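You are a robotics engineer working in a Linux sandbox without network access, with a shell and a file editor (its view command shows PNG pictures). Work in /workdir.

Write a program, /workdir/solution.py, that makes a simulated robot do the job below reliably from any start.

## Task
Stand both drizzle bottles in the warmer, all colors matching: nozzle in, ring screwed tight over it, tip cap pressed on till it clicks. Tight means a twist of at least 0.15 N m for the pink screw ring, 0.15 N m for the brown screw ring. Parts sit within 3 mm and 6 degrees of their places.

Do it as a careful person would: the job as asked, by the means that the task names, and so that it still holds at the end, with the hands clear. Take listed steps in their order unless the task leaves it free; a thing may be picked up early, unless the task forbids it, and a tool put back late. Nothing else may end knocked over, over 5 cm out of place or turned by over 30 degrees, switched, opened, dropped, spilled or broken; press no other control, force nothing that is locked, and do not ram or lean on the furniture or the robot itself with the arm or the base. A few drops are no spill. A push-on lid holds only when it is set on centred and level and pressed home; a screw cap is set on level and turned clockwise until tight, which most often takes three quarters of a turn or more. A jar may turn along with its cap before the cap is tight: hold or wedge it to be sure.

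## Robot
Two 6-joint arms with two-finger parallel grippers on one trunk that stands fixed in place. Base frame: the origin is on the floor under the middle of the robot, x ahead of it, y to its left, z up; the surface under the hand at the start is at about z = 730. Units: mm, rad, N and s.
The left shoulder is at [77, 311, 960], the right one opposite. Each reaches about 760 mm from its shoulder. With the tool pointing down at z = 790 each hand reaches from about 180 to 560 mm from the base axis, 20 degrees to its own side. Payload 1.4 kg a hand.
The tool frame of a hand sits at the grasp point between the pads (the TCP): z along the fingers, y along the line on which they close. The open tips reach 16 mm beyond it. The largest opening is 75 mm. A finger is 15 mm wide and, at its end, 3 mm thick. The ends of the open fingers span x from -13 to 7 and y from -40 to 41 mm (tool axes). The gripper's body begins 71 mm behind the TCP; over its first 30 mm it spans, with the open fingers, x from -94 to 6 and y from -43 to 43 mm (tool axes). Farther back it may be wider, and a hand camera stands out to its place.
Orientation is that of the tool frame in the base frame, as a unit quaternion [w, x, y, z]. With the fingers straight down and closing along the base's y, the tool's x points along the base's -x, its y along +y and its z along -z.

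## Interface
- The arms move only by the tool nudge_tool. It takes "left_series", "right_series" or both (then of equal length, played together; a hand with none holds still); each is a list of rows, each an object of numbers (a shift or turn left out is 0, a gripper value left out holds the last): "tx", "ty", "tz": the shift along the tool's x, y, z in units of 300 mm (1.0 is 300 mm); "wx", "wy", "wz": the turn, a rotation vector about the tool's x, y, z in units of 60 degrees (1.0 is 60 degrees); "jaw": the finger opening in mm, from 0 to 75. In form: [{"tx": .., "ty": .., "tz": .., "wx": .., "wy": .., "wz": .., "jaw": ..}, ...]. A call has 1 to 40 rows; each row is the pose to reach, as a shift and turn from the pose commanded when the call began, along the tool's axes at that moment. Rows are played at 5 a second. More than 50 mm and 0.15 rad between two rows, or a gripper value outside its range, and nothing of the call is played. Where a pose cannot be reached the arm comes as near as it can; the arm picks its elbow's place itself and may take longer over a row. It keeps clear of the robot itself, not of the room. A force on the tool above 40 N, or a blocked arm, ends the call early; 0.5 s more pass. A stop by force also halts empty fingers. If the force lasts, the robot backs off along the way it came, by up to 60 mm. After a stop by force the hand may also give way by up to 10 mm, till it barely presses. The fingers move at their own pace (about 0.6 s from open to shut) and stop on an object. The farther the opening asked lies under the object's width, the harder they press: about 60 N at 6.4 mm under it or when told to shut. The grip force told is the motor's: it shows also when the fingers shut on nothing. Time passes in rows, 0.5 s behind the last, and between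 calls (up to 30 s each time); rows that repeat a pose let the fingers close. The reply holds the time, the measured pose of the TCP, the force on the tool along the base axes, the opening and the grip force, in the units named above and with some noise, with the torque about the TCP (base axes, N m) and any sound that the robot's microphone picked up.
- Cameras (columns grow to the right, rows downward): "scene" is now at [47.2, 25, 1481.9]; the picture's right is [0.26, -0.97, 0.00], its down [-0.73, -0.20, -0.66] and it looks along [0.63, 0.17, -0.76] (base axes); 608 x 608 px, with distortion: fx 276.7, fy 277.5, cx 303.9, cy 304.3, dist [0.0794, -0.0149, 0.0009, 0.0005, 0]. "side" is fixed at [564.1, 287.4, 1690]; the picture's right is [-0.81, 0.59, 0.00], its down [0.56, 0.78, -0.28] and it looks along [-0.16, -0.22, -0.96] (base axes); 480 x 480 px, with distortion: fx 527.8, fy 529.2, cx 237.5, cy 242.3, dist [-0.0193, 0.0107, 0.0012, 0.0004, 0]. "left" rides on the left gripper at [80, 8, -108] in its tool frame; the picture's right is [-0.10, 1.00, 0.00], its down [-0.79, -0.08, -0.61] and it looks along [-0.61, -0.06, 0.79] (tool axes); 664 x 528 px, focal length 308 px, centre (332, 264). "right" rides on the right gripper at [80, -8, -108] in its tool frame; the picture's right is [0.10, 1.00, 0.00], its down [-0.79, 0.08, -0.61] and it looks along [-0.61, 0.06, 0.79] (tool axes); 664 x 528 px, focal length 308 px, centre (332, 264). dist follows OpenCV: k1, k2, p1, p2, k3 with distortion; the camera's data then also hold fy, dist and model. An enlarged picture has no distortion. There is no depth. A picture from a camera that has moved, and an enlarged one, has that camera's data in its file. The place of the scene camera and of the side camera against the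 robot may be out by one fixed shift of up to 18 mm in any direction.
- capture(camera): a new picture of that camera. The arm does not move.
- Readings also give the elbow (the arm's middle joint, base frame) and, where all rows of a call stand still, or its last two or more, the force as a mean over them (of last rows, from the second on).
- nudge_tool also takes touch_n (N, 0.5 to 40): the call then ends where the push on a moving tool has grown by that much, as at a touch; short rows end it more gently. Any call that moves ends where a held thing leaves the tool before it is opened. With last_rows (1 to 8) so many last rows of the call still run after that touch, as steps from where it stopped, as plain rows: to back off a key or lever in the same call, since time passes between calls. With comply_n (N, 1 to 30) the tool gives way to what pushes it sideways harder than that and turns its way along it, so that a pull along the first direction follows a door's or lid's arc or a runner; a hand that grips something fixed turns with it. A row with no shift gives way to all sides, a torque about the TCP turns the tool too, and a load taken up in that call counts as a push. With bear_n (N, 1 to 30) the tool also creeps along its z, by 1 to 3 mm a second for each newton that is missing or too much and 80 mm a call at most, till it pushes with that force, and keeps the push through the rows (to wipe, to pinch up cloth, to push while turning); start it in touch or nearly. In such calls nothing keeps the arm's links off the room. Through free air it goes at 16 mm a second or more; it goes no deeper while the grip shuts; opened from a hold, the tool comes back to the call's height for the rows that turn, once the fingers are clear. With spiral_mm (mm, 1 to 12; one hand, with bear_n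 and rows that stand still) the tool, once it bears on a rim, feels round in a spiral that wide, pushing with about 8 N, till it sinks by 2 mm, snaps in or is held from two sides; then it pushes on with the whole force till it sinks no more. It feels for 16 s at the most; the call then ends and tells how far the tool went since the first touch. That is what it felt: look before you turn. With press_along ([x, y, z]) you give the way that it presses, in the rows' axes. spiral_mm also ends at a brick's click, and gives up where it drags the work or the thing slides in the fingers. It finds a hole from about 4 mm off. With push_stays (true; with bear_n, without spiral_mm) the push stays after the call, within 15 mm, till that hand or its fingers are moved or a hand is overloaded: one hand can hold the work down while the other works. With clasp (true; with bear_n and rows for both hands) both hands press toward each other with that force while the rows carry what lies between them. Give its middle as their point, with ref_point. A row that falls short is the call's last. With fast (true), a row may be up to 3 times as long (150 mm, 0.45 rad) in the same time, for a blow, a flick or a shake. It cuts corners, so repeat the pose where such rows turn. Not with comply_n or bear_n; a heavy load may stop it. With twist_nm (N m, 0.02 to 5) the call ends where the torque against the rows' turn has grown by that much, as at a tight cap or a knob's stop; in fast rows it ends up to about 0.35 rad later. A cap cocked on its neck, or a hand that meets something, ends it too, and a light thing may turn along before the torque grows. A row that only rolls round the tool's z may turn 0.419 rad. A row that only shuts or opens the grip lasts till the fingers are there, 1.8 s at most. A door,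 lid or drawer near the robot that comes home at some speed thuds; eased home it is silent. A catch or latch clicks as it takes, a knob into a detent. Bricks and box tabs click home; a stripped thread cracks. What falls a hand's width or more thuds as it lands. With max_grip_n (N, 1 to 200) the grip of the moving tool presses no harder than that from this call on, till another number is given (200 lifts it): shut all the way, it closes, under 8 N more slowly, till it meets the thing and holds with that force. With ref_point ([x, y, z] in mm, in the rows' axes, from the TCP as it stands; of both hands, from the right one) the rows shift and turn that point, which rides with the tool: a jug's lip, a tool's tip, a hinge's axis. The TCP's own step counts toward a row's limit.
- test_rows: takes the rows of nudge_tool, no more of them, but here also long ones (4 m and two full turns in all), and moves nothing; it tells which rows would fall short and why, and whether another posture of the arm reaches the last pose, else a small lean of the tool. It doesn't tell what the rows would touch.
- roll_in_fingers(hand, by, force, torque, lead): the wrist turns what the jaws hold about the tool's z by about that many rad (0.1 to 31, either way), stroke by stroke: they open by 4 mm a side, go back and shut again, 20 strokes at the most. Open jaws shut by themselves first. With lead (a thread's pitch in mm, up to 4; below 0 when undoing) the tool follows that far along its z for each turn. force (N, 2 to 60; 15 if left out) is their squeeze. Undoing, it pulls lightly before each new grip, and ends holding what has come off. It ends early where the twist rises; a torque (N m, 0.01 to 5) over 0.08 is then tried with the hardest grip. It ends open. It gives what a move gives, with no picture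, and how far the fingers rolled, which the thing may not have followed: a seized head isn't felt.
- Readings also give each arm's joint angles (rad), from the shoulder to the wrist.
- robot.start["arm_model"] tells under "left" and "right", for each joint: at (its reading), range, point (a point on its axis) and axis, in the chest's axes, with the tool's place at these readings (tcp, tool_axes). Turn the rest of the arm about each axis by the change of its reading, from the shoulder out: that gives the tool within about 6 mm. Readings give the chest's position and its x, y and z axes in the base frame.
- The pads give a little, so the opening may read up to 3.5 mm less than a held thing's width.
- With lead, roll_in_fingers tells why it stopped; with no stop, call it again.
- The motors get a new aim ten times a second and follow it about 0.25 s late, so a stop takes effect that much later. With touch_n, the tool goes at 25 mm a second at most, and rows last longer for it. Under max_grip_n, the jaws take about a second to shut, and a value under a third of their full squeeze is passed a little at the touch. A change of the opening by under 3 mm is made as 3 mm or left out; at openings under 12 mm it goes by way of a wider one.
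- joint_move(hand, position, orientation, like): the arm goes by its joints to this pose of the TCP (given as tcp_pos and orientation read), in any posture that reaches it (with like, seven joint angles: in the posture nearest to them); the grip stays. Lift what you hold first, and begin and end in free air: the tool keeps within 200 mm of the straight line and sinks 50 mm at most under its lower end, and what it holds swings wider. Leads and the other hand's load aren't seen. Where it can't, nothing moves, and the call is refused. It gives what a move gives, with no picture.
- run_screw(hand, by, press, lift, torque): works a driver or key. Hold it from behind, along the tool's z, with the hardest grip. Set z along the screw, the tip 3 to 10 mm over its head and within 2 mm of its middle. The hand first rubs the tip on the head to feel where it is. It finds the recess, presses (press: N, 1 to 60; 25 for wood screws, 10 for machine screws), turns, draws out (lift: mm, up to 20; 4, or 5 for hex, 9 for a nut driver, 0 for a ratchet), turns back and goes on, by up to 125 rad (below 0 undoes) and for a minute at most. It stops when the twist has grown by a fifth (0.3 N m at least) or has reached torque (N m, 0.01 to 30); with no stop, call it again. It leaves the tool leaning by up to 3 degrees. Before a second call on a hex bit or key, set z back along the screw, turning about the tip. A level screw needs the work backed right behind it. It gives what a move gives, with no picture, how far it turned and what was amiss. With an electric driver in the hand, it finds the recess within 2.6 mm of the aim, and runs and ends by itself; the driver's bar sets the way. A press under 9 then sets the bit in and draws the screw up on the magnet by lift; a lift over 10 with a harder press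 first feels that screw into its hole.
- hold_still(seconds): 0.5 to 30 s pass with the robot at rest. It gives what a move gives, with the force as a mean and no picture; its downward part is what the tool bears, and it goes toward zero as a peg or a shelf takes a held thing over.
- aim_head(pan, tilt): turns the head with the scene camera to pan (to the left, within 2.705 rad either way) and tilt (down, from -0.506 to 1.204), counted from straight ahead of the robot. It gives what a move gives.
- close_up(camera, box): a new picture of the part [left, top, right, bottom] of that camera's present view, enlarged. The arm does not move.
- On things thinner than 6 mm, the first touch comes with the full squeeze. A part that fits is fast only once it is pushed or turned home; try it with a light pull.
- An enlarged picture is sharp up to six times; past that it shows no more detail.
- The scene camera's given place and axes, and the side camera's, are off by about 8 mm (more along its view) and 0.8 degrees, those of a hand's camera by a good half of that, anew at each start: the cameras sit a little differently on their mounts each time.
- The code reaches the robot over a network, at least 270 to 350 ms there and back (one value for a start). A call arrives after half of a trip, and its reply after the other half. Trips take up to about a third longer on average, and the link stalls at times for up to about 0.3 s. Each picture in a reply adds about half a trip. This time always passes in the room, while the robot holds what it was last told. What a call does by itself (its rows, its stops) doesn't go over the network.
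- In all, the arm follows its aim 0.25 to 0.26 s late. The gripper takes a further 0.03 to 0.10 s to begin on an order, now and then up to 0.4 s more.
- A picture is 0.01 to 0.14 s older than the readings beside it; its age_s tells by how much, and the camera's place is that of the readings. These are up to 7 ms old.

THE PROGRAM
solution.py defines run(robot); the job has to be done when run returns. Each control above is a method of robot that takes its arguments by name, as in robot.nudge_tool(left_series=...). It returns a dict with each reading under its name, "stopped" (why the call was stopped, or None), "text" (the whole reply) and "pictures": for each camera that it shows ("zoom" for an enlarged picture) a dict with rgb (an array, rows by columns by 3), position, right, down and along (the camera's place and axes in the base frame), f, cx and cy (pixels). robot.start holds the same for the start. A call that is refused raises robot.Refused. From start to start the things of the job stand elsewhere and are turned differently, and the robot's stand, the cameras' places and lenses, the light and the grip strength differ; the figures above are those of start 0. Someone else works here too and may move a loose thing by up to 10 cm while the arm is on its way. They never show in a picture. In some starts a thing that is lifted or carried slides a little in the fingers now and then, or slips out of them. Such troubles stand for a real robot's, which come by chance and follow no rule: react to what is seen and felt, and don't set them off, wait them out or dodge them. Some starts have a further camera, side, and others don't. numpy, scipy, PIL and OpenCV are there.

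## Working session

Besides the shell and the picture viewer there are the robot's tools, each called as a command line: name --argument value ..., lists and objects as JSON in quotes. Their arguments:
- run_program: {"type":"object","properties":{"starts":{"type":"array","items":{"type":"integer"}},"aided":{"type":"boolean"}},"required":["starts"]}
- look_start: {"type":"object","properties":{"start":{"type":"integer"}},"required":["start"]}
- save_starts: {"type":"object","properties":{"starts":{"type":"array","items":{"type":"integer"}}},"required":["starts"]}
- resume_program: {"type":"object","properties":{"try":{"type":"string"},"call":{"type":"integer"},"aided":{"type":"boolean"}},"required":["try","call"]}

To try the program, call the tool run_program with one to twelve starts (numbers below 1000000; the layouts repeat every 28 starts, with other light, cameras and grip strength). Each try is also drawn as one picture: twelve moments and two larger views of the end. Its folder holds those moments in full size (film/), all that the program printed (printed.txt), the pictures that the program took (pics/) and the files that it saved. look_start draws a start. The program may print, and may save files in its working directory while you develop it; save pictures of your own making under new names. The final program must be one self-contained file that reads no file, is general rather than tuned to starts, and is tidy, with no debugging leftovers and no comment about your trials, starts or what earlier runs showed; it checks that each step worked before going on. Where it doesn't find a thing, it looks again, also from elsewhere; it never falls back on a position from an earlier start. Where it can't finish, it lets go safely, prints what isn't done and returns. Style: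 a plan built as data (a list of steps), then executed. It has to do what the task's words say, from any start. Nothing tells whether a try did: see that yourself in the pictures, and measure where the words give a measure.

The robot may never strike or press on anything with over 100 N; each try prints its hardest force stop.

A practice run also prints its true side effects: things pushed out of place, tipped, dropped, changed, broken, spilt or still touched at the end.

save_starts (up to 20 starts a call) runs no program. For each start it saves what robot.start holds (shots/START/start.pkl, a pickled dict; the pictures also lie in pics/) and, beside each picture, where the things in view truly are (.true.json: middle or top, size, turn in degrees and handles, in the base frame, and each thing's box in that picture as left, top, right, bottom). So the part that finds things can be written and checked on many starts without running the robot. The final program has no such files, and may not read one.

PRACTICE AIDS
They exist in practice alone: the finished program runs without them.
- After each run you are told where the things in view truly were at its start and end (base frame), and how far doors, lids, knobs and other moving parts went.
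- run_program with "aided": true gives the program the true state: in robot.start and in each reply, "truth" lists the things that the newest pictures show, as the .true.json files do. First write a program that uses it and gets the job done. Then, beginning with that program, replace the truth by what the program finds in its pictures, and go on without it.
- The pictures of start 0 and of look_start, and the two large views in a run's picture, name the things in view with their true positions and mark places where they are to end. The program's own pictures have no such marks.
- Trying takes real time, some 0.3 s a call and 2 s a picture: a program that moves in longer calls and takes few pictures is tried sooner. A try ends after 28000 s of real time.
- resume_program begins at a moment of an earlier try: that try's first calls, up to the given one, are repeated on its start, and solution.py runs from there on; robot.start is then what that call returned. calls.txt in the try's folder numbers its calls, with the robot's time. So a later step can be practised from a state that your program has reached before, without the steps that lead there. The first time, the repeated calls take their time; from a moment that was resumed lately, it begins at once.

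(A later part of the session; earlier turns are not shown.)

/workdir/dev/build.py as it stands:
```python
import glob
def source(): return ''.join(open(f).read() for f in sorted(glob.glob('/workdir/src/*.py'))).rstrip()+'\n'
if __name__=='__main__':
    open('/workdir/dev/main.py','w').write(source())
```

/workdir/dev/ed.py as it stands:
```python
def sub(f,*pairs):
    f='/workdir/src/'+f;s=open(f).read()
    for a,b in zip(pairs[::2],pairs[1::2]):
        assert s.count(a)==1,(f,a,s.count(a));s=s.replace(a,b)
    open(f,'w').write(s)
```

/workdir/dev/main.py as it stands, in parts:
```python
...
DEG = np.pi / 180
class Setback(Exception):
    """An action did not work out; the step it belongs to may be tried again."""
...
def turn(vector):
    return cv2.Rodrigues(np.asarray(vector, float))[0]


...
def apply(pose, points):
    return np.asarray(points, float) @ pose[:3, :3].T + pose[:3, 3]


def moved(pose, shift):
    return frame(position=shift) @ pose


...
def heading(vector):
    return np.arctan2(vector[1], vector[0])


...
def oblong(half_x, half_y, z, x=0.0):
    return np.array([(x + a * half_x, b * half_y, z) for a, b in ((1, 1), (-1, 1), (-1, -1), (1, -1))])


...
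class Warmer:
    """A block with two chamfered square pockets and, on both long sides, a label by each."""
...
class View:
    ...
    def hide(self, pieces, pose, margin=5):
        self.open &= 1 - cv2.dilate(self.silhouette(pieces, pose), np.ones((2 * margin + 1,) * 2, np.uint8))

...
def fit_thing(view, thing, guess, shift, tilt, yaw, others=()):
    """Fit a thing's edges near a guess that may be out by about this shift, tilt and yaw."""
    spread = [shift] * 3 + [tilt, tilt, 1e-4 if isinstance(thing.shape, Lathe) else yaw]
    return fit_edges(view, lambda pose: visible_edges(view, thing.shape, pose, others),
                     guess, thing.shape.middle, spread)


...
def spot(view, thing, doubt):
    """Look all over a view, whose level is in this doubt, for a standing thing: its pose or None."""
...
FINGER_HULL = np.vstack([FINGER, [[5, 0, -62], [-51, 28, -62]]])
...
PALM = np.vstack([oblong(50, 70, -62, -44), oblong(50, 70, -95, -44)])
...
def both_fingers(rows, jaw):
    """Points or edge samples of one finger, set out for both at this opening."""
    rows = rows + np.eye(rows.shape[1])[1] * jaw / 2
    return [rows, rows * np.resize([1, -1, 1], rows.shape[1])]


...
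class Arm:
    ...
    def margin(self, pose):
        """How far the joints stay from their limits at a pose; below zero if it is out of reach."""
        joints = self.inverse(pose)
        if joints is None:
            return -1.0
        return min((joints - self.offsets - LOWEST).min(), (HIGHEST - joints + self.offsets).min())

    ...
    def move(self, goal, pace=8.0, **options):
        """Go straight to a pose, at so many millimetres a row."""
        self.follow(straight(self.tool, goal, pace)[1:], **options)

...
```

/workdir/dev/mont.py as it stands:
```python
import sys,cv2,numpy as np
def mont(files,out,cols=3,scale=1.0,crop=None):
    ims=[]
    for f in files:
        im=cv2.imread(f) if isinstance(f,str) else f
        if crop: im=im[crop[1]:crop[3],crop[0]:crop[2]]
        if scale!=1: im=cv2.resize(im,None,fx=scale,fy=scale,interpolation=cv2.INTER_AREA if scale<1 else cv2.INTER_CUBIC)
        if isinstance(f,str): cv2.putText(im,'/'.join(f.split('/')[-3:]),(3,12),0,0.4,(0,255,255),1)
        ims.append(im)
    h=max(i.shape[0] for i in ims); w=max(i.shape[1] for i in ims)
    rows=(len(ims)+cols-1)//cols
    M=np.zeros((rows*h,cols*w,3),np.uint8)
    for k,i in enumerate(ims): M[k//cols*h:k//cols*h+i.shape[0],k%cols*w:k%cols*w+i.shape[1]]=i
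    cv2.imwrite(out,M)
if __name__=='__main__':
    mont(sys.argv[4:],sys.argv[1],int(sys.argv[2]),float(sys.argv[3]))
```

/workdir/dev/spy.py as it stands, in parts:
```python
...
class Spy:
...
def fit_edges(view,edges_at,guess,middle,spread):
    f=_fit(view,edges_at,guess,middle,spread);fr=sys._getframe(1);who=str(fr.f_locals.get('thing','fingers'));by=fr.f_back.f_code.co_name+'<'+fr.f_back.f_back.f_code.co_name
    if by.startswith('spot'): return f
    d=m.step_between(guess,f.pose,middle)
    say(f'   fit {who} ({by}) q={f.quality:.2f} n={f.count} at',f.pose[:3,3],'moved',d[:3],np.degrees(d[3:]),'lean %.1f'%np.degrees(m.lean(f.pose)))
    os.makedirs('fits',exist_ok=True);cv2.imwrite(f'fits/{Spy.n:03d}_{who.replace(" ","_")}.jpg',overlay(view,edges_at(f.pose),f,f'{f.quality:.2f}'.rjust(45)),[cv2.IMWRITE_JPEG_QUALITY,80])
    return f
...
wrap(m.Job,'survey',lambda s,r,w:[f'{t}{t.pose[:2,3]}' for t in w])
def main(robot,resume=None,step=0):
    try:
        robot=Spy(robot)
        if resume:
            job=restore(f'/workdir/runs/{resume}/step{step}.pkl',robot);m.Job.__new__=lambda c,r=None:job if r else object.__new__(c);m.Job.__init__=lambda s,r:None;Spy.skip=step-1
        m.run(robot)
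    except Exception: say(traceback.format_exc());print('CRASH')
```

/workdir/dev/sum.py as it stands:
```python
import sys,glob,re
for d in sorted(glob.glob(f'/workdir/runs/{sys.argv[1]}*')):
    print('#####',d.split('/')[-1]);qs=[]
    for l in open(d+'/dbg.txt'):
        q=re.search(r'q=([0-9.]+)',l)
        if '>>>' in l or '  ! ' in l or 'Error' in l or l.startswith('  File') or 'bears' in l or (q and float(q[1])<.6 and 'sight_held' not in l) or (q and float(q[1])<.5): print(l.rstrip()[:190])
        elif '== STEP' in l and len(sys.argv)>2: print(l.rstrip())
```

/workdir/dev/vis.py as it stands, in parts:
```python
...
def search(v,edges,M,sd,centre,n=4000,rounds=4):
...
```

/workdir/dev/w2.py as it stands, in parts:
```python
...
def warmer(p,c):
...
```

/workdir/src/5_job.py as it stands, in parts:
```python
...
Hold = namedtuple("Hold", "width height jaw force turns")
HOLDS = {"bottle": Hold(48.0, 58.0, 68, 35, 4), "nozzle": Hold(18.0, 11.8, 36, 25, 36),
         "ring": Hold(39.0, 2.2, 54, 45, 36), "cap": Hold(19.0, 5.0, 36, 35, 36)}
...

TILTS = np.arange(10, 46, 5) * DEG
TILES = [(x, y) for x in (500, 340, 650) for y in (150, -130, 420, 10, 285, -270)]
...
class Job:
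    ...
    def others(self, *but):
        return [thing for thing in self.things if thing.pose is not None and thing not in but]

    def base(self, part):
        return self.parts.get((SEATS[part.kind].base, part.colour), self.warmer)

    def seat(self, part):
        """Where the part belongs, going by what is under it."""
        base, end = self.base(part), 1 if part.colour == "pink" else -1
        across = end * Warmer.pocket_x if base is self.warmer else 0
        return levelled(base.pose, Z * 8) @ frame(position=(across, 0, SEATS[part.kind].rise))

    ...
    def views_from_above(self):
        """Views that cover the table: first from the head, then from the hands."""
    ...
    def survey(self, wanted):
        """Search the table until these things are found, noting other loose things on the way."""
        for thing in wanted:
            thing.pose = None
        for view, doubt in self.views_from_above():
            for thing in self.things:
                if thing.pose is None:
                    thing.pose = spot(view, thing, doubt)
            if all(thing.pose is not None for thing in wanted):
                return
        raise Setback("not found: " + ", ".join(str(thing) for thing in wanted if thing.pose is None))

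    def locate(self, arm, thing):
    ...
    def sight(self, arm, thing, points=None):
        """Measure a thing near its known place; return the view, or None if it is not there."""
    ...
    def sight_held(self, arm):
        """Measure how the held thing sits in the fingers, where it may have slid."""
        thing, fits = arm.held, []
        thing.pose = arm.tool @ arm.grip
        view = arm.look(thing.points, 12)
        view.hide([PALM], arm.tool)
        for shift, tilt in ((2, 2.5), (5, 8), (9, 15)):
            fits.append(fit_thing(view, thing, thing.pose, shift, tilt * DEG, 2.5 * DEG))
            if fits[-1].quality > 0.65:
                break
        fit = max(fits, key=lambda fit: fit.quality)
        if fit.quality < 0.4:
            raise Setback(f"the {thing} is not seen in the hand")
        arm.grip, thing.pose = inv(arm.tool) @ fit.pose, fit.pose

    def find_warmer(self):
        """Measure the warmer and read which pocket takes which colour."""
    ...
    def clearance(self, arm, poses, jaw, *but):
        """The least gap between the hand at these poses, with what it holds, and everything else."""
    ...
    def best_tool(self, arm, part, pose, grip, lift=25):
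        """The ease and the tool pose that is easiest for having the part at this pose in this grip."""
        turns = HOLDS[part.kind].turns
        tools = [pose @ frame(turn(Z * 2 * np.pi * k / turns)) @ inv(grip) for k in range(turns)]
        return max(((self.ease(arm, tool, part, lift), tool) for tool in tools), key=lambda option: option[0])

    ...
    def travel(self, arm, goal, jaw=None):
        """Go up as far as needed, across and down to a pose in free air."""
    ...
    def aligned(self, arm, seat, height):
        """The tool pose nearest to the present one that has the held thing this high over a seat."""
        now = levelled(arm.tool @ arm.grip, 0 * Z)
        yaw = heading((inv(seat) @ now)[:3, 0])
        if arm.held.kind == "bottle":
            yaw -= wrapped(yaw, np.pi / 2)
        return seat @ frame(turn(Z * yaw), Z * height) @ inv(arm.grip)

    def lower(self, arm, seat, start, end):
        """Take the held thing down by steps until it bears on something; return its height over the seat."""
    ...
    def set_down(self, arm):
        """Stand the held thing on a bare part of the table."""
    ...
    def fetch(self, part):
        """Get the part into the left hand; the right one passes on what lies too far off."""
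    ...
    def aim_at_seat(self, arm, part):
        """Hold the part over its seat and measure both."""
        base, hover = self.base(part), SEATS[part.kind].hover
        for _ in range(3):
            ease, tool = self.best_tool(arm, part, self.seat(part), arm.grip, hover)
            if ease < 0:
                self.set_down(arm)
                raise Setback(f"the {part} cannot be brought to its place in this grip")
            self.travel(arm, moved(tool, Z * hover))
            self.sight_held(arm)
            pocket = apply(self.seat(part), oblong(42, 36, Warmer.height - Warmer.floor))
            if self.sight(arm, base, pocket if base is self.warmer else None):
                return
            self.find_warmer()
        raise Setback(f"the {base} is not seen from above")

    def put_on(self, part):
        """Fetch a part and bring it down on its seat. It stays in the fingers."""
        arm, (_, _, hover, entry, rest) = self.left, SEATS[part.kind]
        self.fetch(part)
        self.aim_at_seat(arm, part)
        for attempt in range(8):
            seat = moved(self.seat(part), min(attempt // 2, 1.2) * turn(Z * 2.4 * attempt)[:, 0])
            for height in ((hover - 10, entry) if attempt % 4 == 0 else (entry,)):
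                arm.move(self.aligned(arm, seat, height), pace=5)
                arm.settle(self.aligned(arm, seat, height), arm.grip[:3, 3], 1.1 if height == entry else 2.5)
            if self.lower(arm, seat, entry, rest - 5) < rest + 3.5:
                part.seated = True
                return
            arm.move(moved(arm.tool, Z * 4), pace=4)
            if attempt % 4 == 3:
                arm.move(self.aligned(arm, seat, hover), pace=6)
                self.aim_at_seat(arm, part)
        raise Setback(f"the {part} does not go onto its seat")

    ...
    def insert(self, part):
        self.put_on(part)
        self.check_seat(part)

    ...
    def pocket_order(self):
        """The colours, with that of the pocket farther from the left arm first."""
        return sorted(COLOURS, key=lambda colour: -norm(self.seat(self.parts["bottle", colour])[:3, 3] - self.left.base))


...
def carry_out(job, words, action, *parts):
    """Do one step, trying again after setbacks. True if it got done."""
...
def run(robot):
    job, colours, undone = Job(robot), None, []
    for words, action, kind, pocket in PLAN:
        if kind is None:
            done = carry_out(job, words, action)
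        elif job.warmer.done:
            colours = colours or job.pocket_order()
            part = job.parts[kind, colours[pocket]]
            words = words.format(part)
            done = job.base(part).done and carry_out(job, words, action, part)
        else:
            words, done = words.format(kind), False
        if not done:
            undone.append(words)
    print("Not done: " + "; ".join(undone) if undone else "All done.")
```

```bash
cd /workdir && awk '{n=$1+0} n>=140' runs/016_start4/dbg.txt | cut -c1-220 | head -40; cd runs/016_start4/fits; python3 /workdir/dev/mont.py /tmp/a.png 3 0.6 022_cream_warmer.jpg 039_pink_bottle.jpg 040_cream_warmer.jpg ../pics/042_zoom.png 067_pink_bottle.jpg 095_pink_bottle.jpg
```

```text
141    fit brown bottle (sight<follow_part) q=0.97 n=283 at [519.  452.1 733.8] moved [ 0.4 -1.7  0.2] [ 0.2  0.1 -0.2] lean 0.2
142    settle [ 1.1 -3.2 -3.7] -> [0.2 0.4 0.4] [ 0.2 -0.1  0.1] in 1
143    grasp left brown bottle 47.9 33.6 tilt 20 askew -31 true brown bottle: [513.0, 450.0, 788.0] yaw -103.0 tilt 0 z [734.0, 842.0]
145    fit brown bottle (sight_held<pick) q=0.95 n=283 at [518.  450.7 748.3] moved [ 0.  -0.6 -0.1] [ 0.1 -0.  -0. ] lean 0.4
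147    fit brown bottle (sight_held<aim_at_seat) q=0.91 n=281 at [456.  108.4 793.9] moved [-0.2 -0.1 -5. ] [-0.4 -0.4  0. ] lean 0.6
148    fit cream warmer (sight<aim_at_seat) q=0.40 n=96 at [498.9 111.3 731.4] moved [-1.7  0.4  1.4] [-0.5 -0.1 -0.1] lean 0.5
156    survey cream warmer[500.6 111.2]
158 >>> Setback (stand the brown bottle in its pocket): the cream warmer is not seen from the left hand
161    fit brown bottle (sight_held<aim_at_seat) q=0.90 n=281 at [456.5 109.3 801.6] moved [-0.1 -0.   0. ] [ 0.  -0.  -0.2] lean 0.2
162    fit cream warmer (sight<aim_at_seat) q=0.46 n=92 at [502.  111.3 731.1] moved [1.6 0.2 1.1] [-0.2  0.2 -0.1] lean 0.2
167      ! nudge_tool stopped in row 14 (left hand): the held thing left the tool; the commanded pose is now the measured one {'heard': 'thud'}
168 >>> Setback (stand the brown bottle in its pocket): the brown bottle has slipped out of the fingers
169 Traceback (most recent call last):[ WARN:0@0.015] global loadsave.cpp:275 findDecoder imread_('../pics/042_zoom.png'): can't open/read file: check file path/integrity
Traceback (most recent call last):
  File "/workdir/dev/mont.py", line 16, in <module>
    mont(sys.argv[4:],sys.argv[1],int(sys.argv[2]),float(sys.argv[3]))
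    ~~~~^^^^^^^^^^^^^^^^^^^^^^^^^^^^^^^^^^^^^^^^^^^^^^^^^^^^^^^^^^^^^^
  File "/workdir/dev/mont.py", line 7, in mont
    if scale!=1: im=cv2.resize(im,None,fx=scale,fy=scale,interpolation=cv2.INTER_AREA if scale<1 else cv2.INTER_CUBIC)
                    ~~~~~~~~~~^^^^^^^^^^^^^^^^^^^^^^^^^^^^^^^^^^^^^^^^^^^^^^^^^^^^^^^^^^^^^^^^^^^^^^^^^^^^^^^^^^^^^^^^
cv2.error: OpenCV(4.12.0) /io/opencv/modules/imgproc/src/resize.cpp:4208: error: (-215:Assertion failed) !ssize.empty() in function 'resize'
```

View /tmp/a.png

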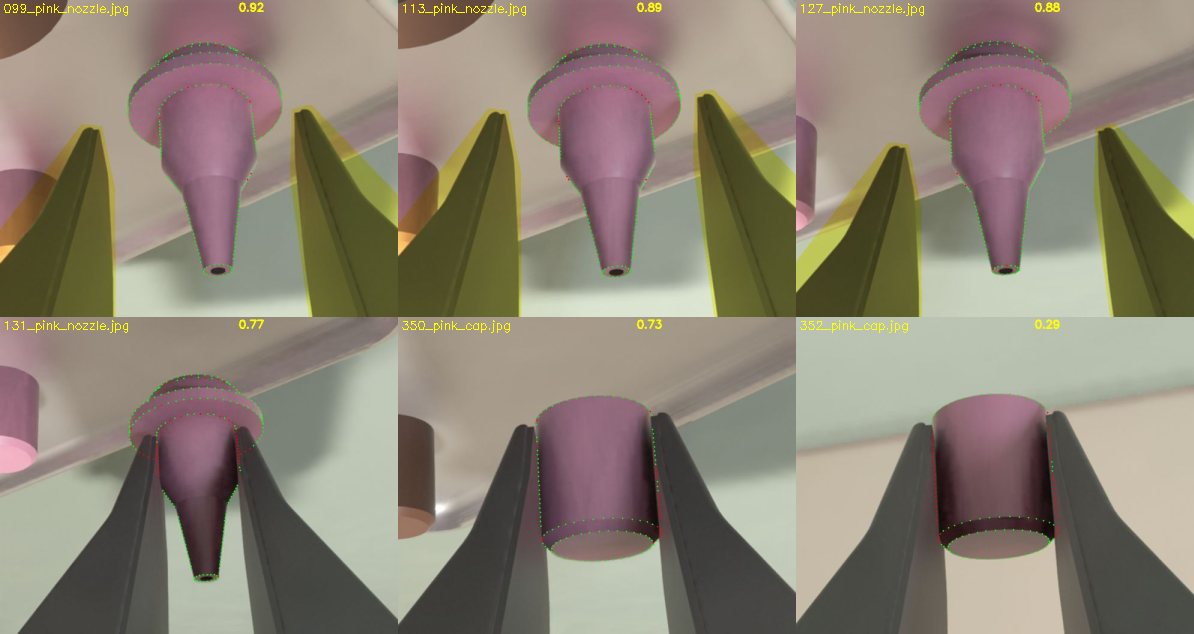

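```bash
cd /workdir/runs/016_start4/fits; ls ../pics | grep png | sed -n '20,30p' | tr '\n' ' '; python3 /workdir/dev/mont.py /tmp/a.png 3 0.6 022_cream_warmer.jpg 039_pink_bottle.jpg 040_cream_warmer.jpg 148_cream_warmer.jpg 067_pink_bottle.jpg 095_pink_bottle.jpg
```

```text
036_zoom.png 039_zoom.png 046_zoom.png 049_zoom.png 050_zoom.png 053_zoom.png 056_zoom.png 060_scene.png 061_zoom.png 064_zoom.png 068_zoom.png 
```

View /tmp/a.png

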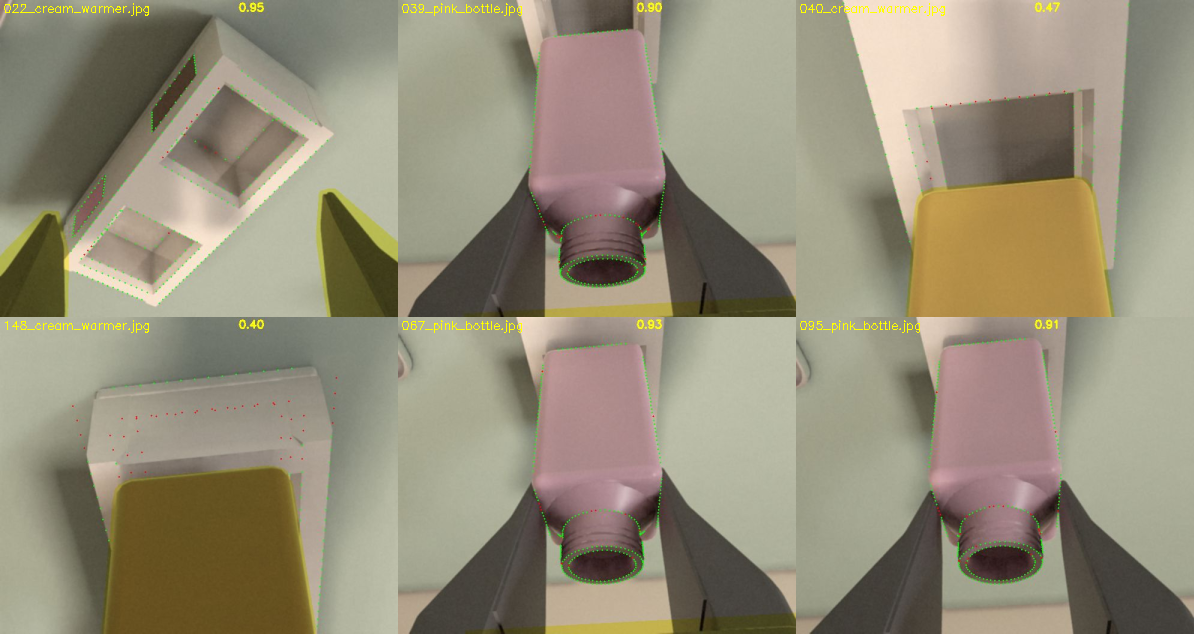

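```bash
cd /workdir && cat > /tmp/e1.py <<'EOF'
import sys;sys.path.insert(0,'/workdir/dev')
from ed import sub
sub('5_job.py',
'"nozzle": Hold(18.0, 11.8, 36, 25, 36)','"nozzle": Hold(18.0, 13.6, 36, 25, 36)',
'''        for thing in wanted:
            thing.pose = None
        for view, doubt in self.views_from_above():
            for thing in self.things:
                if thing.pose is None:
                    thing.pose = spot(view, thing, doubt)
            if all(thing.pose is not None for thing in wanted):
                return
        raise Setback("not found: " + ", ".join(str(thing) for thing in wanted if thing.pose is None))
''','''        missing = list(wanted)
        for view, doubt in self.views_from_above():
            for thing in missing[:]:
                pose = spot(view, thing, doubt)
                if pose is not None:
                    thing.pose = pose
                    missing.remove(thing)
            if not missing:
                return
        raise Setback("not found: " + ", ".join(map(str, missing)))
''',
'"""Search the table until these things are found, noting other loose things on the way."""','"""Search the table until these things are found."""',
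'''        view.hide([PALM], arm.tool)
        for shift, tilt in ((2, 2.5), (5, 8), (9, 15)):
            fits.append(fit_thing(view, thing, thing.pose, shift, tilt * DEG, 2.5 * DEG))
            if fits[-1].quality > 0.65:
                break
        fit = max(fits, key=lambda fit: fit.quality)
        if fit.quality < 0.4:
            raise Setback(f"the {thing} is not seen in the hand")
        arm.grip, thing.pose = inv(arm.tool) @ fit.pose, fit.pose
''','''        view.hide(both_fingers(FINGER_HULL, arm.jaw) + [PALM], arm.tool, 3)
        for shift, tilt in ((2, 2.5), (5, 8), (9, 15), (9, 30)):
            fits.append(fit_thing(view, thing, thing.pose, shift, tilt * DEG, 2.5 * DEG, self.others(thing)))
            if fits[-1].quality > 0.65:
                break
        fit = max(fits, key=lambda fit: fit.quality)
        if fit.quality > 0.5:
            arm.grip, thing.pose = inv(arm.tool) @ fit.pose, fit.pose
''',
'''        for _ in range(3):
            ease, tool = self.best_tool(arm, part, self.seat(part), arm.grip, hover)
            if ease < 0:
                self.set_down(arm)
                raise Setback(f"the {part} cannot be brought to its place in this grip")
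            self.travel(arm, moved(tool, Z * hover))
            self.sight_held(arm)
            pocket = apply(self.seat(part), oblong(42, 36, Warmer.height - Warmer.floor))
            if self.sight(arm, base, pocket if base is self.warmer else None):
                return
            self.find_warmer()
        raise Setback(f"the {base} is not seen from above")
''','''        ease, tool = self.best_tool(arm, part, self.seat(part), arm.grip, hover)
        if ease < 0:
            self.set_down(arm)
            raise Setback(f"the {part} cannot be brought to its place in this grip")
        pocket = apply(self.seat(part), oblong(42, 36, Warmer.height - Warmer.floor))
        for outward, sideways in VANTAGES["bottle" if part.kind == "bottle" else "small"]:
            pose = moved(tool, turn(Z * heading(-tool[:3, 0])) @ (outward, sideways, hover))
            if arm.margin(pose) < 0.04 or (outward or sideways) and self.clearance(arm, [pose], arm.jaw) < 19:
                continue
            self.travel(arm, pose)
            if self.sight(arm, base, pocket if base is self.warmer else None):
                if outward or sideways:
                    arm.move(self.aligned(arm, self.seat(part), hover), pace=10)
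                return self.sight_held(arm)
        self.warmer.done = False
        if part.kind == "bottle":
            self.set_down(arm)
        raise Setback(f"the {base} is not where it was")
''',
'''TILTS = np.arange''','''# Where a held part may hang, outward and sideways from over its seat, while the camera looks past it.
VANTAGES = {"bottle": [(45, 0), (20, 55), (20, -55), (25, 0), (0, 0)], "small": [(0, 0), (15, 20), (15, -20)]}

TILTS = np.arange''',
'''        self.fetch(part)
        self.aim_at_seat(arm, part)
''','''        if not self.warmer.done:
            self.find_warmer()
        self.fetch(part)
        self.aim_at_seat(arm, part)
''',
'''            if self.lower(arm, seat, entry, rest - 5) < rest + 3.5:
                part.seated = True
                return
''','''            if self.lower(arm, seat, entry, rest - 5) > rest + 3.5:
                self.sight_held(arm)
            if part.pose[2, 3] - seat[2, 3] <= rest + 3.5:
                part.seated = True
                return
''',
'''        elif job.warmer.done:
            colours = colours or job.pocket_order()
''','''        elif colours or job.warmer.done:
            colours = colours or job.pocket_order()
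''',
'''            done = job.base(part).done and carry_out(job, words, action, part)''',
'''            done = (kind == "bottle" or job.base(part).done) and carry_out(job, words, action, part)''',
)
EOF
python3 /tmp/e1.py && python3 - <<'EOF'
s=open('/workdir/dev/spy.py').read()
s=s.replace("def main(robot,resume=None,step=0):",'''def dumping(name):
    f=getattr(m.Job,name)
    def g(s,arm,*a,**k):
        r,rd=s.link.robot,s.link.readings;s.link.robot=None;s.link.readings={x:y for x,y in rd.items() if x not in('pictures','text','arm_model')}
        lens=[x.lens for x in s.arms]
        for x in s.arms: x.lens=m.copy(x.lens);x.lens.image=x.lens.tint=x.lens.open=None
        blob=pickle.dumps((s,arm,a));s.link.robot,s.link.readings=r,rd
        for x,l in zip(s.arms,lens): x.lens=l
        try: return f(s,arm,*a,**k)
        finally:
            os.makedirs('st',exist_ok=True);p=dict(Spy.pic);p['rgb']=cv2.imencode('.png',p['rgb'])[1];pickle.dump((name,blob,p,dict(Spy.truth)),open(f'st/{Spy.n:03d}_{name}.pkl','wb'))
    g.__name__=name;setattr(m.Job,name,g)
dumping('sight');dumping('sight_held')
def main(robot,resume=None,step=0):''')
s=s.replace("by=fr.f_back.f_code.co_name+'<'+fr.f_back.f_back.f_code.co_name","up=fr.f_back.f_back;up=up.f_back if up.f_code.co_name=='g' else up;by=fr.f_back.f_code.co_name+'<'+up.f_code.co_name")
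open('/workdir/dev/spy.py','w').write(s)
open('/workdir/dev/sum.py','w').write('''import sys,glob,re
for d in sorted(glob.glob(f'/workdir/runs/{sys.argv[1]}*')):
    print('#####',d.split('/')[-1]);out=[];tw=[];last=''
    for l in open(d+'/dbg.txt'):
        q=re.search(r'q=([0-9.]+)',l);last=l
        if 'bears' in l: tw.append(l.split()[4] if 'True' in l else 'no');continue
        if "'snap'" in l or 'torque against' in l or 'the torque' in l: continue
        if '>>>' in l or '  ! ' in l or 'Error' in l or l.startswith('  File') or (q and float(q[1])<.55): out.append(re.sub(r' +',' ',l.rstrip())[:150])
        elif '== STEP' in l and len(sys.argv)>2: out.append(l.rstrip())
    print('\\n'.join(out[:14]+(['... %d more'%(len(out)-18)]+out[-4:] if len(out)>18 else out[14:])),'twists',tw)
''')
EOF
python3 dev/build.py && python3 -c "import sys;sys.path.insert(0,'dev');import spy" && cat solution.py
```

```text
import sys;sys.path.insert(0,'/workdir/dev')
import spy
def run(robot): spy.main(robot)
```

run_program --starts '[5,6,7,8,9,10,11,12]' --aided true

```text
start 5: the program ran to its end; ended at 918 s after 399 calls; force stops 0; side effects: none; picture: runs/017_start5/film.png
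truly, at the start (base frame, mm): bottle warmer middle [476.0, 122.0, 752.0], turned 162.0 degrees; pink drizzle bottle middle [502.0, 349.0, 788.0], turned -68.0 degrees; pink nozzle middle [515.0, -20.0, 755.0], turned 95.0 degrees; brown drizzle bottle middle [476.0, 424.0, 788.0], turned -68.0 degrees; brown nozzle middle [460.0, -85.0, 755.0], turned 95.0 degrees; pink screw ring middle [465.0, -145.0, 742.0], turned 95.0 degrees; pink tip cap middle [522.0, -80.0, 745.0], turned 95.0 degrees; brown screw ring middle [455.0, -25.0, 742.0], turned 95.0 degrees; brown tip cap middle [525.0, -140.0, 745.0], turned 95.0 degrees; nozzle tray middle [490.0, -83.0, 735.0], turned -85.0 degrees; bottle tray middle [486.0, 386.0, 735.0], turned -68.0 degrees
truly, at the end (base frame, mm): bottle warmer middle [476.0, 121.0, 752.0], turned 161.0 degrees; pink drizzle bottle middle [520.0, 108.0, 792.0], turned -109.0 degrees; pink nozzle middle [520.0, 108.0, 860.0], turned 101.0 degrees; brown drizzle bottle middle [434.0, 136.0, 792.0], turned -109.0 degrees; brown nozzle middle [434.0, 136.0, 860.0], turned 117.0 degrees; pink screw ring middle [520.0, 108.0, 844.0], turned 100.0 degrees; pink tip cap middle [520.0, 108.0, 876.0], turned 130.0 degrees; brown screw ring middle [434.0, 136.0, 844.0], turned 104.0 degrees; brown tip cap middle [434.0, 136.0, 876.0], turned 118.0 degrees; bottle tray middle [486.0, 386.0, 735.0], turned -68.0 degrees; nozzle tray middle [490.0, -83.0, 735.0], turned -85.0 degrees
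All done.

start 6: the program ran to its end; ended at 910 s after 386 calls; force stops 0; side effects: none; picture: runs/017_start6/film.png
truly, at the start (base frame, mm): bottle warmer middle [476.0, 203.0, 752.0], turned -160.0 degrees; pink drizzle bottle middle [523.0, 378.0, 788.0], turned -80.0 degrees; pink nozzle middle [495.0, -19.0, 755.0], turned 108.0 degrees; brown drizzle bottle middle [515.0, 458.0, 788.0], turned -80.0 degrees; brown nozzle middle [456.0, -94.0, 755.0], turned 108.0 degrees; pink screw ring middle [474.0, -152.0, 742.0], turned 108.0 degrees; pink tip cap middle [515.0, -76.0, 745.0], turned 108.0 degrees; brown screw ring middle [438.0, -37.0, 742.0], turned 108.0 degrees; brown tip cap middle [531.0, -133.0, 745.0], turned 108.0 degrees; nozzle tray middle [485.0, -85.0, 735.0], turned -72.0 degrees; bottle tray middle [516.0, 418.0, 735.0], turned -80.0 degrees
truly, at the end (base frame, mm): bottle warmer middle [475.0, 203.0, 752.0], turned -160.0 degrees; pink drizzle bottle middle [518.0, 218.0, 792.0], turned -71.0 degrees; pink nozzle middle [518.0, 218.0, 860.0], turned 135.0 degrees; brown drizzle bottle middle [433.0, 187.0, 792.0], turned -71.0 degrees; brown nozzle middle [434.0, 187.0, 860.0], turned 130.0 degrees; pink screw ring middle [518.0, 218.0, 844.0], turned 143.0 degrees; pink tip cap middle [518.0, 218.0, 876.0], turned 141.0 degrees; brown screw ring middle [433.0, 187.0, 844.0], turned 122.0 degrees; brown tip cap middle [434.0, 187.0, 876.0], turned 134.0 degrees; bottle tray middle [516.0, 418.0, 735.0], turned -80.0 degrees; nozzle tray middle [485.0, -85.0, 735.0], turned -72.0 degrees
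All done.

start 7: the program ran to its end; ended at 936 s after 394 calls; force stops 0; side effects: none; picture: runs/017_start7/film.png
truly, at the start (base frame, mm): bottle warmer middle [456.0, 162.0, 752.0], turned -76.0 degrees; pink drizzle bottle middle [525.0, 317.0, 788.0], turned -84.0 degrees; pink nozzle middle [506.0, -33.0, 755.0], turned 111.0 degrees; brown drizzle bottle middle [521.0, 397.0, 788.0], turned -84.0 degrees; brown nozzle middle [471.0, -110.0, 755.0], turned 111.0 degrees; pink screw ring middle [493.0, -166.0, 742.0], turned 111.0 degrees; pink tip cap middle [529.0, -88.0, 745.0], turned 111.0 degrees; brown screw ring middle [450.0, -54.0, 742.0], turned 111.0 degrees; brown tip cap middle [549.0, -145.0, 745.0], turned 111.0 degrees; nozzle tray middle [499.0, -100.0, 735.0], turned -69.0 degrees; bottle tray middle [521.0, 356.0, 735.0], turned -84.0 degrees
truly, at the end (base frame, mm): bottle warmer middle [456.0, 162.0, 752.0], turned -77.0 degrees; pink drizzle bottle middle [446.0, 205.0, 792.0], turned -79.0 degrees; pink nozzle middle [445.0, 206.0, 860.0], turned 131.0 degrees; brown drizzle bottle middle [467.0, 117.0, 792.0], turned -77.0 degrees; brown nozzle middle [468.0, 118.0, 860.0], turned 125.0 degrees; pink screw ring middle [445.0, 205.0, 844.0], turned 128.0 degrees; pink tip cap middle [445.0, 206.0, 876.0], turned 132.0 degrees; brown screw ring middle [467.0, 117.0, 844.0], turned 120.0 degrees; brown tip cap middle [468.0, 118.0, 876.0], turned 132.0 degrees; bottle tray middle [521.0, 356.0, 735.0], turned -84.0 degrees; nozzle tray middle [499.0, -100.0, 735.0], turned -69.0 degrees
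All done.

start 8: the program ran to its end; ended at 938 s after 428 calls; force stops 0; side effects: none; picture: runs/017_start8/film.png
truly, at the start (base frame, mm): bottle warmer middle [528.0, 164.0, 752.0], turned 140.0 degrees; pink drizzle bottle middle [517.0, 383.0, 788.0], turned -91.0 degrees; pink nozzle middle [518.0, -4.0, 755.0], turned 99.0 degrees; brown drizzle bottle middle [522.0, 463.0, 788.0], turned -91.0 degrees; brown nozzle middle [467.0, -73.0, 755.0], turned 99.0 degrees; pink screw ring middle [477.0, -132.0, 742.0], turned 99.0 degrees; pink tip cap middle [529.0, -63.0, 745.0], turned 99.0 degrees; brown screw ring middle [458.0, -14.0, 742.0], turned 99.0 degrees; brown tip cap middle [536.0, -123.0, 745.0], turned 99.0 degrees; bottle tray middle [517.0, 423.0, 735.0], turned -91.0 degrees; nozzle tray middle [497.0, -68.0, 735.0], turned -81.0 degrees
truly, at the end (base frame, mm): bottle warmer middle [527.0, 164.0, 752.0], turned 140.0 degrees; pink drizzle bottle middle [562.0, 135.0, 792.0], turned -132.0 degrees; pink nozzle middle [562.0, 135.0, 860.0], turned 111.0 degrees; brown drizzle bottle middle [493.0, 193.0, 792.0], turned -131.0 degrees; brown nozzle middle [493.0, 193.0, 860.0], turned 102.0 degrees; pink screw ring middle [562.0, 135.0, 844.0], turned 112.0 degrees; pink tip cap middle [562.0, 135.0, 876.0], turned 126.0 degrees; brown screw ring middle [493.0, 193.0, 844.0], turned 119.0 degrees; brown tip cap middle [493.0, 193.0, 876.0], turned 127.0 degrees; bottle tray middle [517.0, 423.0, 735.0], turned -91.0 degrees; nozzle tray middle [497.0, -68.0, 735.0], turned -81.0 degrees
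Setback (put the brown nozzle in its bottle): the brown nozzle is not where it was
Setback (screw the pink ring tight): the pink ring is not seen between the fingers
All done.

start 9: the program ran to its end; ended at 949 s after 421 calls; force stops 0; side effects: none; picture: runs/017_start9/film.png
truly, at the start (base frame, mm): bottle warmer middle [525.0, 141.0, 752.0], turned 36.0 degrees; pink drizzle bottle middle [511.0, 333.0, 788.0], turned -86.0 degrees; pink nozzle middle [560.0, -115.0, 755.0], turned 67.0 degrees; brown drizzle bottle middle [511.0, 413.0, 788.0], turned -86.0 degrees; brown nozzle middle [481.0, -146.0, 755.0], turned 67.0 degrees; pink screw ring middle [458.0, -201.0, 742.0], turned 67.0 degrees; pink tip cap middle [538.0, -170.0, 745.0], turned 67.0 degrees; brown screw ring middle [505.0, -91.0, 742.0], turned 67.0 degrees; brown tip cap middle [513.0, -225.0, 745.0], turned 67.0 degrees; nozzle tray middle [509.0, -158.0, 735.0], turned -113.0 degrees; bottle tray middle [509.0, 373.0, 735.0], turned -86.0 degrees
truly, at the end (base frame, mm): bottle warmer middle [524.0, 141.0, 752.0], turned 35.0 degrees; pink drizzle bottle middle [488.0, 115.0, 792.0], turned -145.0 degrees; pink nozzle middle [488.0, 115.0, 860.0], turned 59.0 degrees; brown drizzle bottle middle [561.0, 167.0, 792.0], turned -146.0 degrees; brown nozzle middle [561.0, 167.0, 860.0], turned 104.0 degrees; pink screw ring middle [488.0, 115.0, 844.0], turned 80.0 degrees; pink tip cap middle [488.0, 115.0, 876.0], turned 90.0 degrees; brown screw ring middle [561.0, 167.0, 844.0], turned 82.0 degrees; brown tip cap middle [561.0, 167.0, 876.0], turned 146.0 degrees; bottle tray middle [509.0, 373.0, 735.0], turned -86.0 degrees; nozzle tray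 middle [509.0, -158.0, 735.0], turned -113.0 degrees
All done.

start 10: the program ran to its end; ended at 944 s after 407 calls; force stops 0; side effects: none; picture: runs/017_start10/film.png
truly, at the start (base frame, mm): bottle warmer middle [498.0, 191.0, 752.0], turned -179.0 degrees; pink drizzle bottle middle [514.0, 378.0, 788.0], turned -79.0 degrees; pink nozzle middle [539.0, -24.0, 755.0], turned 100.0 degrees; brown drizzle bottle middle [504.0, 458.0, 788.0], turned -79.0 degrees; brown nozzle middle [491.0, -94.0, 755.0], turned 100.0 degrees; pink screw ring middle [501.0, -153.0, 742.0], turned 100.0 degrees; pink tip cap middle [552.0, -83.0, 745.0], turned 100.0 degrees; brown screw ring middle [480.0, -35.0, 742.0], turned 100.0 degrees; brown tip cap middle [560.0, -142.0, 745.0], turned 100.0 degrees; nozzle tray middle [520.0, -89.0, 735.0], turned -80.0 degrees
truly, at the end (base frame, mm): bottle warmer middle [498.0, 191.0, 752.0], turned -179.0 degrees; pink drizzle bottle middle [544.0, 191.0, 792.0], turned -90.0 degrees; pink nozzle middle [544.0, 190.0, 860.0], turned 115.0 degrees; brown drizzle bottle middle [454.0, 190.0, 792.0], turned -90.0 degrees; brown nozzle middle [454.0, 190.0, 860.0], turned 128.0 degrees; pink screw ring middle [544.0, 191.0, 844.0], turned 142.0 degrees; pink tip cap middle [544.0, 190.0, 876.0], turned 133.0 degrees; brown screw ring middle [454.0, 190.0, 844.0], turned 113.0 degrees; brown tip cap middle [454.0, 190.0, 876.0], turned 159.0 degrees; bottle tray middle [507.0, 417.0, 735.0], turned -79.0 degrees; nozzle tray middle [520.0, -89.0, 735.0], turned -80.0 degrees
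Setback (screw the pink ring tight): the pink ring is not where it was
All done.

start 11: the program ran to its end; ended at 969 s after 411 calls; force stops 0; side effects: none; picture: runs/017_start11/film.png
truly, at the start (base frame, mm): bottle warmer middle [512.0, 120.0, 752.0], turned -78.0 degrees; pink drizzle bottle middle [537.0, 285.0, 788.0], turned -83.0 degrees; pink nozzle middle [550.0, -40.0, 755.0], turned 93.0 degrees; brown drizzle bottle middle [532.0, 365.0, 788.0], turned -83.0 degrees; brown nozzle middle [493.0, -103.0, 755.0], turned 93.0 degrees; pink screw ring middle [496.0, -163.0, 742.0], turned 93.0 degrees; pink tip cap middle [555.0, -100.0, 745.0], turned 93.0 degrees; brown screw ring middle [490.0, -43.0, 742.0], turned 93.0 degrees; brown tip cap middle [556.0, -160.0, 745.0], turned 93.0 degrees; nozzle tray middle [523.0, -101.0, 735.0], turned -87.0 degrees; bottle tray middle [532.0, 325.0, 735.0], turned -83.0 degrees
truly, at the end (base frame, mm): bottle warmer middle [512.0, 119.0, 752.0], turned -78.0 degrees; pink drizzle bottle middle [503.0, 163.0, 792.0], turned -79.0 degrees; pink nozzle middle [503.0, 163.0, 860.0], turned 105.0 degrees; brown drizzle bottle middle [521.0, 75.0, 792.0], turned -80.0 degrees; brown nozzle middle [521.0, 75.0, 860.0], turned 101.0 degrees; pink screw ring middle [503.0, 163.0, 844.0], turned 111.0 degrees; pink tip cap middle [503.0, 163.0, 876.0], turned 117.0 degrees; brown screw ring middle [521.0, 75.0, 844.0], turned 89.0 degrees; brown tip cap middle [521.0, 75.0, 876.0], turned 147.0 degrees; bottle tray middle [532.0, 325.0, 735.0], turned -83.0 degrees; nozzle tray middle [523.0, -101.0, 735.0], turned -87.0 degrees
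All done.

start 12: the program ran to its end; ended at 915 s after 421 calls; force stops 0; side effects: none; picture: runs/017_start12/film.png
truly, at the start (base frame, mm): bottle warmer middle [473.0, 180.0, 752.0], turned -80.0 degrees; pink drizzle bottle middle [490.0, 369.0, 788.0], turned -85.0 degrees; pink nozzle middle [508.0, -46.0, 755.0], turned 95.0 degrees; brown drizzle bottle middle [487.0, 449.0, 788.0], turned -85.0 degrees; brown nozzle middle [454.0, -111.0, 755.0], turned 95.0 degrees; pink screw ring middle [460.0, -171.0, 742.0], turned 95.0 degrees; pink tip cap middle [516.0, -106.0, 745.0], turned 95.0 degrees; brown screw ring middle [449.0, -52.0, 742.0], turned 95.0 degrees; brown tip cap middle [519.0, -166.0, 745.0], turned 95.0 degrees; nozzle tray middle [484.0, -109.0, 735.0], turned -85.0 degrees; bottle tray middle [486.0, 409.0, 735.0], turned -85.0 degrees
truly, at the end (base frame, mm): bottle warmer middle [473.0, 180.0, 752.0], turned -80.0 degrees; pink drizzle bottle middle [466.0, 225.0, 792.0], turned -80.0 degrees; pink nozzle middle [466.0, 225.0, 860.0], turned 120.0 degrees; brown drizzle bottle middle [481.0, 136.0, 792.0], turned -80.0 degrees; brown nozzle middle [481.0, 136.0, 860.0], turned 137.0 degrees; pink screw ring middle [466.0, 225.0, 844.0], turned 128.0 degrees; pink tip cap middle [466.0, 225.0, 876.0], turned 129.0 degrees; brown screw ring middle [481.0, 136.0, 844.0], turned 104.0 degrees; brown tip cap middle [481.0, 136.0, 876.0], turned 126.0 degrees; bottle tray middle [486.0, 409.0, 735.0], turned -85.0 degrees; nozzle tray middle [484.0, -109.0, 735.0], turned -85.0 degrees
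Setback (put the brown nozzle in its bottle): the brown nozzle is not where it was
All done.
```

```bash
cd /workdir && python3 dev/sum.py 017; grep -h "sight_held" runs/017*/dbg.txt | python3 -c "
import sys,re,numpy as np
for l in sys.stdin:
    v=[float(x) for x in re.search(r'moved \[(.*?)\]',l)[1].split()];r=[float(x) for x in re.search(r'moved \[.*?\] \[(.*?)\]',l)[1].split()]
    if np.linalg.norm(v)>2.8 or np.linalg.norm(r[:2])>3: print(l.strip()[:170])
"
```

```text
##### 017_start10
152 fit pink ring (sight<follow_part) q=0.02 n=144 at [ 507. -154.2 737.3] moved [3.4 0.7 1.9] [ 0.1 -0.7 -0. ] lean 0.8
152 >>> Setback (screw the pink ring tight): the pink ring is not where it was
407 >>> All done. twists ['0.30', '0.27']
##### 017_start11
411 >>> All done. twists ['0.30', '0.27']
##### 017_start12
96 fit brown nozzle (sight<follow_part) q=0.03 n=184 at [ 424.6 -125.5 736.7] moved [-7.2 -6. 2.4] [-0.1 0.1 -0. ] lean 0.2
96 >>> Setback (put the brown nozzle in its bottle): the brown nozzle is not where it was
421 >>> All done. twists ['0.32', '0.28']
##### 017_start5
328 fit brown nozzle (sight<check_seat) q=0.50 n=100 at [431. 139.6 838.7] moved [-3. -0.9 2.2] [-1.2 1.3 0. ] lean 1.5
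399 >>> All done. twists ['0.28', '0.30']
##### 017_start6
386 >>> All done. twists ['0.33', '0.35']
##### 017_start7
394 >>> All done. twists ['0.28', '0.37']
##### 017_start8
133 fit brown nozzle (sight<follow_part) q=0.01 n=183 at [456. -65.9 731.2] moved [-0.7 3.8 -3.5] [ 0.2 0.3 -0. ] lean 0.4
133 >>> Setback (put the brown nozzle in its bottle): the brown nozzle is not where it was
237 fit pink ring (sight<regrip) q=0.37 n=86 at [556.9 145.1 835.2] moved [-1.9 4.1 -9.2] [0.2 0.5 0. ] lean 1.1
237 >>> Setback (screw the pink ring tight): the pink ring is not seen between the fingers
355 fit brown nozzle (sight<check_seat) q=0.44 n=114 at [479.1 199.1 841.6] moved [-4. -0.2 2.8] [-1.6 0.9 -0. ] lean 1.8
392 fit brown cap (sight<locate) q=0.08 n=139 at [ 543.2 -134.9 738.4] moved [-2.3 2.5 5.4] [-0.1 -0.5 0. ] lean 0.5
428 >>> All done. twists ['0.28', '0.29']
##### 017_start9
421 >>> All done. twists ['0.41', '0.29']
103    fit pink nozzle (sight_held<pick) q=0.89 n=149 at [545.  -25.5 751.2] moved [ 2.  -1.8  0.7] [-1.7 -3.6  0. ] lean 3.5
37    fit brown bottle (sight_held<aim_at_seat) q=0.87 n=250 at [462.4 131.5 794.5] moved [-0.  -0.1 -5.4] [-0.4  0.1 -0.3] lean 0.3
72    fit pink bottle (sight_held<aim_at_seat) q=0.93 n=250 at [445.9 221.5 797.9] moved [-0.2 -0.  -5. ] [-0.1  0.5  0.1] lean 0.3
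132    fit brown nozzle (sight_held<pick) q=0.91 n=162 at [458.2 -82.9 754.1] moved [ 0.8 -1.1  2.7] [-0.6  0.2 -0. ] lean 0.6
339    fit brown cap (sight_held<pick) q=0.77 n=75 at [ 546.9 -146.4  758.7] moved [ 1.7 -1.2  6.3] [-0.8 -0.5  0. ] lean 0.9
```

```bash
cd /workdir && grep -l "^339    fit brown cap (sight_held" runs/017*/dbg.txt; awk '{n=$1+0} n>=205 && n<=262' runs/017_start8/dbg.txt | cut -c1-200; echo; f=$(grep -l "^339    fit brown cap (sight_held" runs/017*/dbg.txt); awk '{n=$1+0} n>=333 && n<=352' $f | cut -c1-200; python3 dev/mont.py /tmp/a.png 3 0.6 runs/017_start8/fits/237_pink_ring.jpg runs/017_start8/fits/355_brown_nozzle.jpg runs/017_start8/fits/392_brown_cap.jpg $(dirname $f)/fits/339_brown_cap.jpg $(dirname $f)/fits/34[12]_brown_*.jpg
```

```text
runs/017_start7/dbg.txt
205    fit pink ring (sight<regrip) q=0.86 n=118 at [551.  139.8 843. ] moved [-2.  -0.7 -0.4] [0.  0.4 0. ] lean 0.3
206    settle [-2.2 -1.  -0.3] -> [-1.3 -0.6 -0.5] [ 0.1  0.4 -0.2] in 1
207    grasp left pink ring 37.2 39.8 tilt 32 askew 68 true pink ring: [562.0, 134.0, 850.0] yaw 151.0 tilt 0 z [842.0, 858.0]
211    release left tips [551.9 140.1 845.2]
213    fit pink ring (sight<regrip) q=0.91 n=117 at [551.5 140.  842. ] moved [-0.4 -0.9  0.8] [ 0.1  0.3 -0. ] lean 0.3
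213    settle [-0.5 -0.1  1.5] -> [-0.5 -0.1  1.5] [0.1 0.  0.4] in 0
214    grasp left pink ring 37.2 40.5 tilt 32 askew 67 true pink ring: [562.0, 135.0, 849.0] yaw 6.0 tilt 0 z [841.0, 857.0]
218    release left tips [550.7 140.9 841.8]
220    fit pink ring (sight<regrip) q=0.91 n=117 at [552.  140.2 840.7] moved [-1.1 -0.7 -1.3] [ 0.3 -0.1 -0. ] lean 0.3
223    settle [-2.7 -0.6 -0.6] -> [-0.7 -0.6  0.3] [ 0.2  0.3 -0.4] in 3
224    grasp left pink ring 37.5 41.3 tilt 32 askew 68 true pink ring: [562.0, 135.0, 848.0] yaw -140.0 tilt 0 z [840.0, 856.0]
228    release left tips [555.1 141.3 848.5]
230    fit pink ring (sight<regrip) q=0.93 n=116 at [550.9 139.7 839.3] moved [-1.7 -1.2 -0.9] [ 0.1  0.1 -0. ] lean 0.3
230    settle [-1.2 -0.7 -1.2] -> [-1.2 -0.7 -1.2] [ 0.2  0.1 -0.2] in 0
231    grasp left pink ring 38.0 39.9 tilt 32 askew 67 true pink ring: [562.0, 134.0, 847.0] yaw 75.0 tilt 0 z [839.0, 855.0]
235    release left tips [556.  140.  846.6]
237    fit pink ring (sight<regrip) q=0.37 n=86 at [556.9 145.1 835.2] moved [-1.9  4.1 -9.2] [0.2 0.5 0. ] lean 1.1
237 >>> Setback (screw the pink ring tight): the pink ring is not seen between the fingers
242    fit pink ring (sight<regrip) q=0.89 n=110 at [552.3 142.1 839.1] moved [-6.3  1.1 -5.2] [ 0.3  1.6 -0. ] lean 0.3
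244    settle [-6.9  1.5 -3.4] -> [ 0.4 -0.1  0.6] [-0.2  0.   0.1] in 2
245    grasp left pink ring 38.2 40.4 tilt 32 askew 67 true pink ring: [562.0, 136.0, 845.0] yaw -74.0 tilt 0 z [837.0, 854.0]
249    release left tips [554.  140.8 842. ]
251    fit pink ring (sight<regrip) q=0.86 n=116 at [550.8 139.5 836.9] moved [-2.8 -1.  -0.9] [0.  0.1 0. ] lean 0.3
254    settle [-3.7 -0.9  0. ] -> [-0.4  0.2 -1. ] [ 0.   0.2 -0. ] in 3
255    grasp left pink ring 38.0 40.2 tilt 32 askew 67 true pink ring: [561.0, 134.0, 844.0] yaw 142.0 tilt 0 z [836.0, 852.0]
256      ! nudge_tool stopped in row 10 (left hand): the torque grew by the amount asked; the commanded pose is now the measured one {}

333    fit brown cap (sight<follow_part) q=0.93 n=126 at [ 544.3 -145.1  733.9] moved [-0.4  0.  -0.2] [-0.6 -0.1 -0. ] lean 0.6
336    settle [ 0.4  0.4 -5. ] -> [ 0.2 -0.8  0.3] [ 0.  -0.2  0.1] in 3
337    grasp left brown cap 17.8 34.0 tilt 40 askew -5 true brown cap: [550.0, -146.0, 750.0] yaw 111.0 tilt 0 z [739.0, 760.0]
339    fit brown cap (sight_held<pick) q=0.77 n=75 at [ 546.9 -146.4  758.7] moved [ 1.7 -1.2  6.3] [-0.8 -0.5  0. ] lean 0.9
341    fit brown ring (sight<aim_at_seat) q=0.87 n=110 at [461.9 120.5 836.1] moved [ 1.4  0.8 -0.1] [0.1 0.1 0. ] lean 0.2
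342    fit brown cap (sight_held<aim_at_seat) q=0.91 n=76 at [460.3 118.9 909.3] moved [ 0.2 -0.1 -0.1] [ 0.1  0.1 -0. ] lean 0.3
343    settle [0.7 1.1 0.6] -> [0.7 1.1 0.6] [ 0.2 -0.   0. ] in 0
344    settle [ 0.1  0.2 -0. ] -> [ 0.1  0.2 -0. ] [0.3 0.1 0. ] in 0
348    lower -0.3 of 22..-4 off [ 2.2 -1.8] F [-0.5 -0.1  3.2]
350      ! nudge_tool  {'heard': 'snap'}
```

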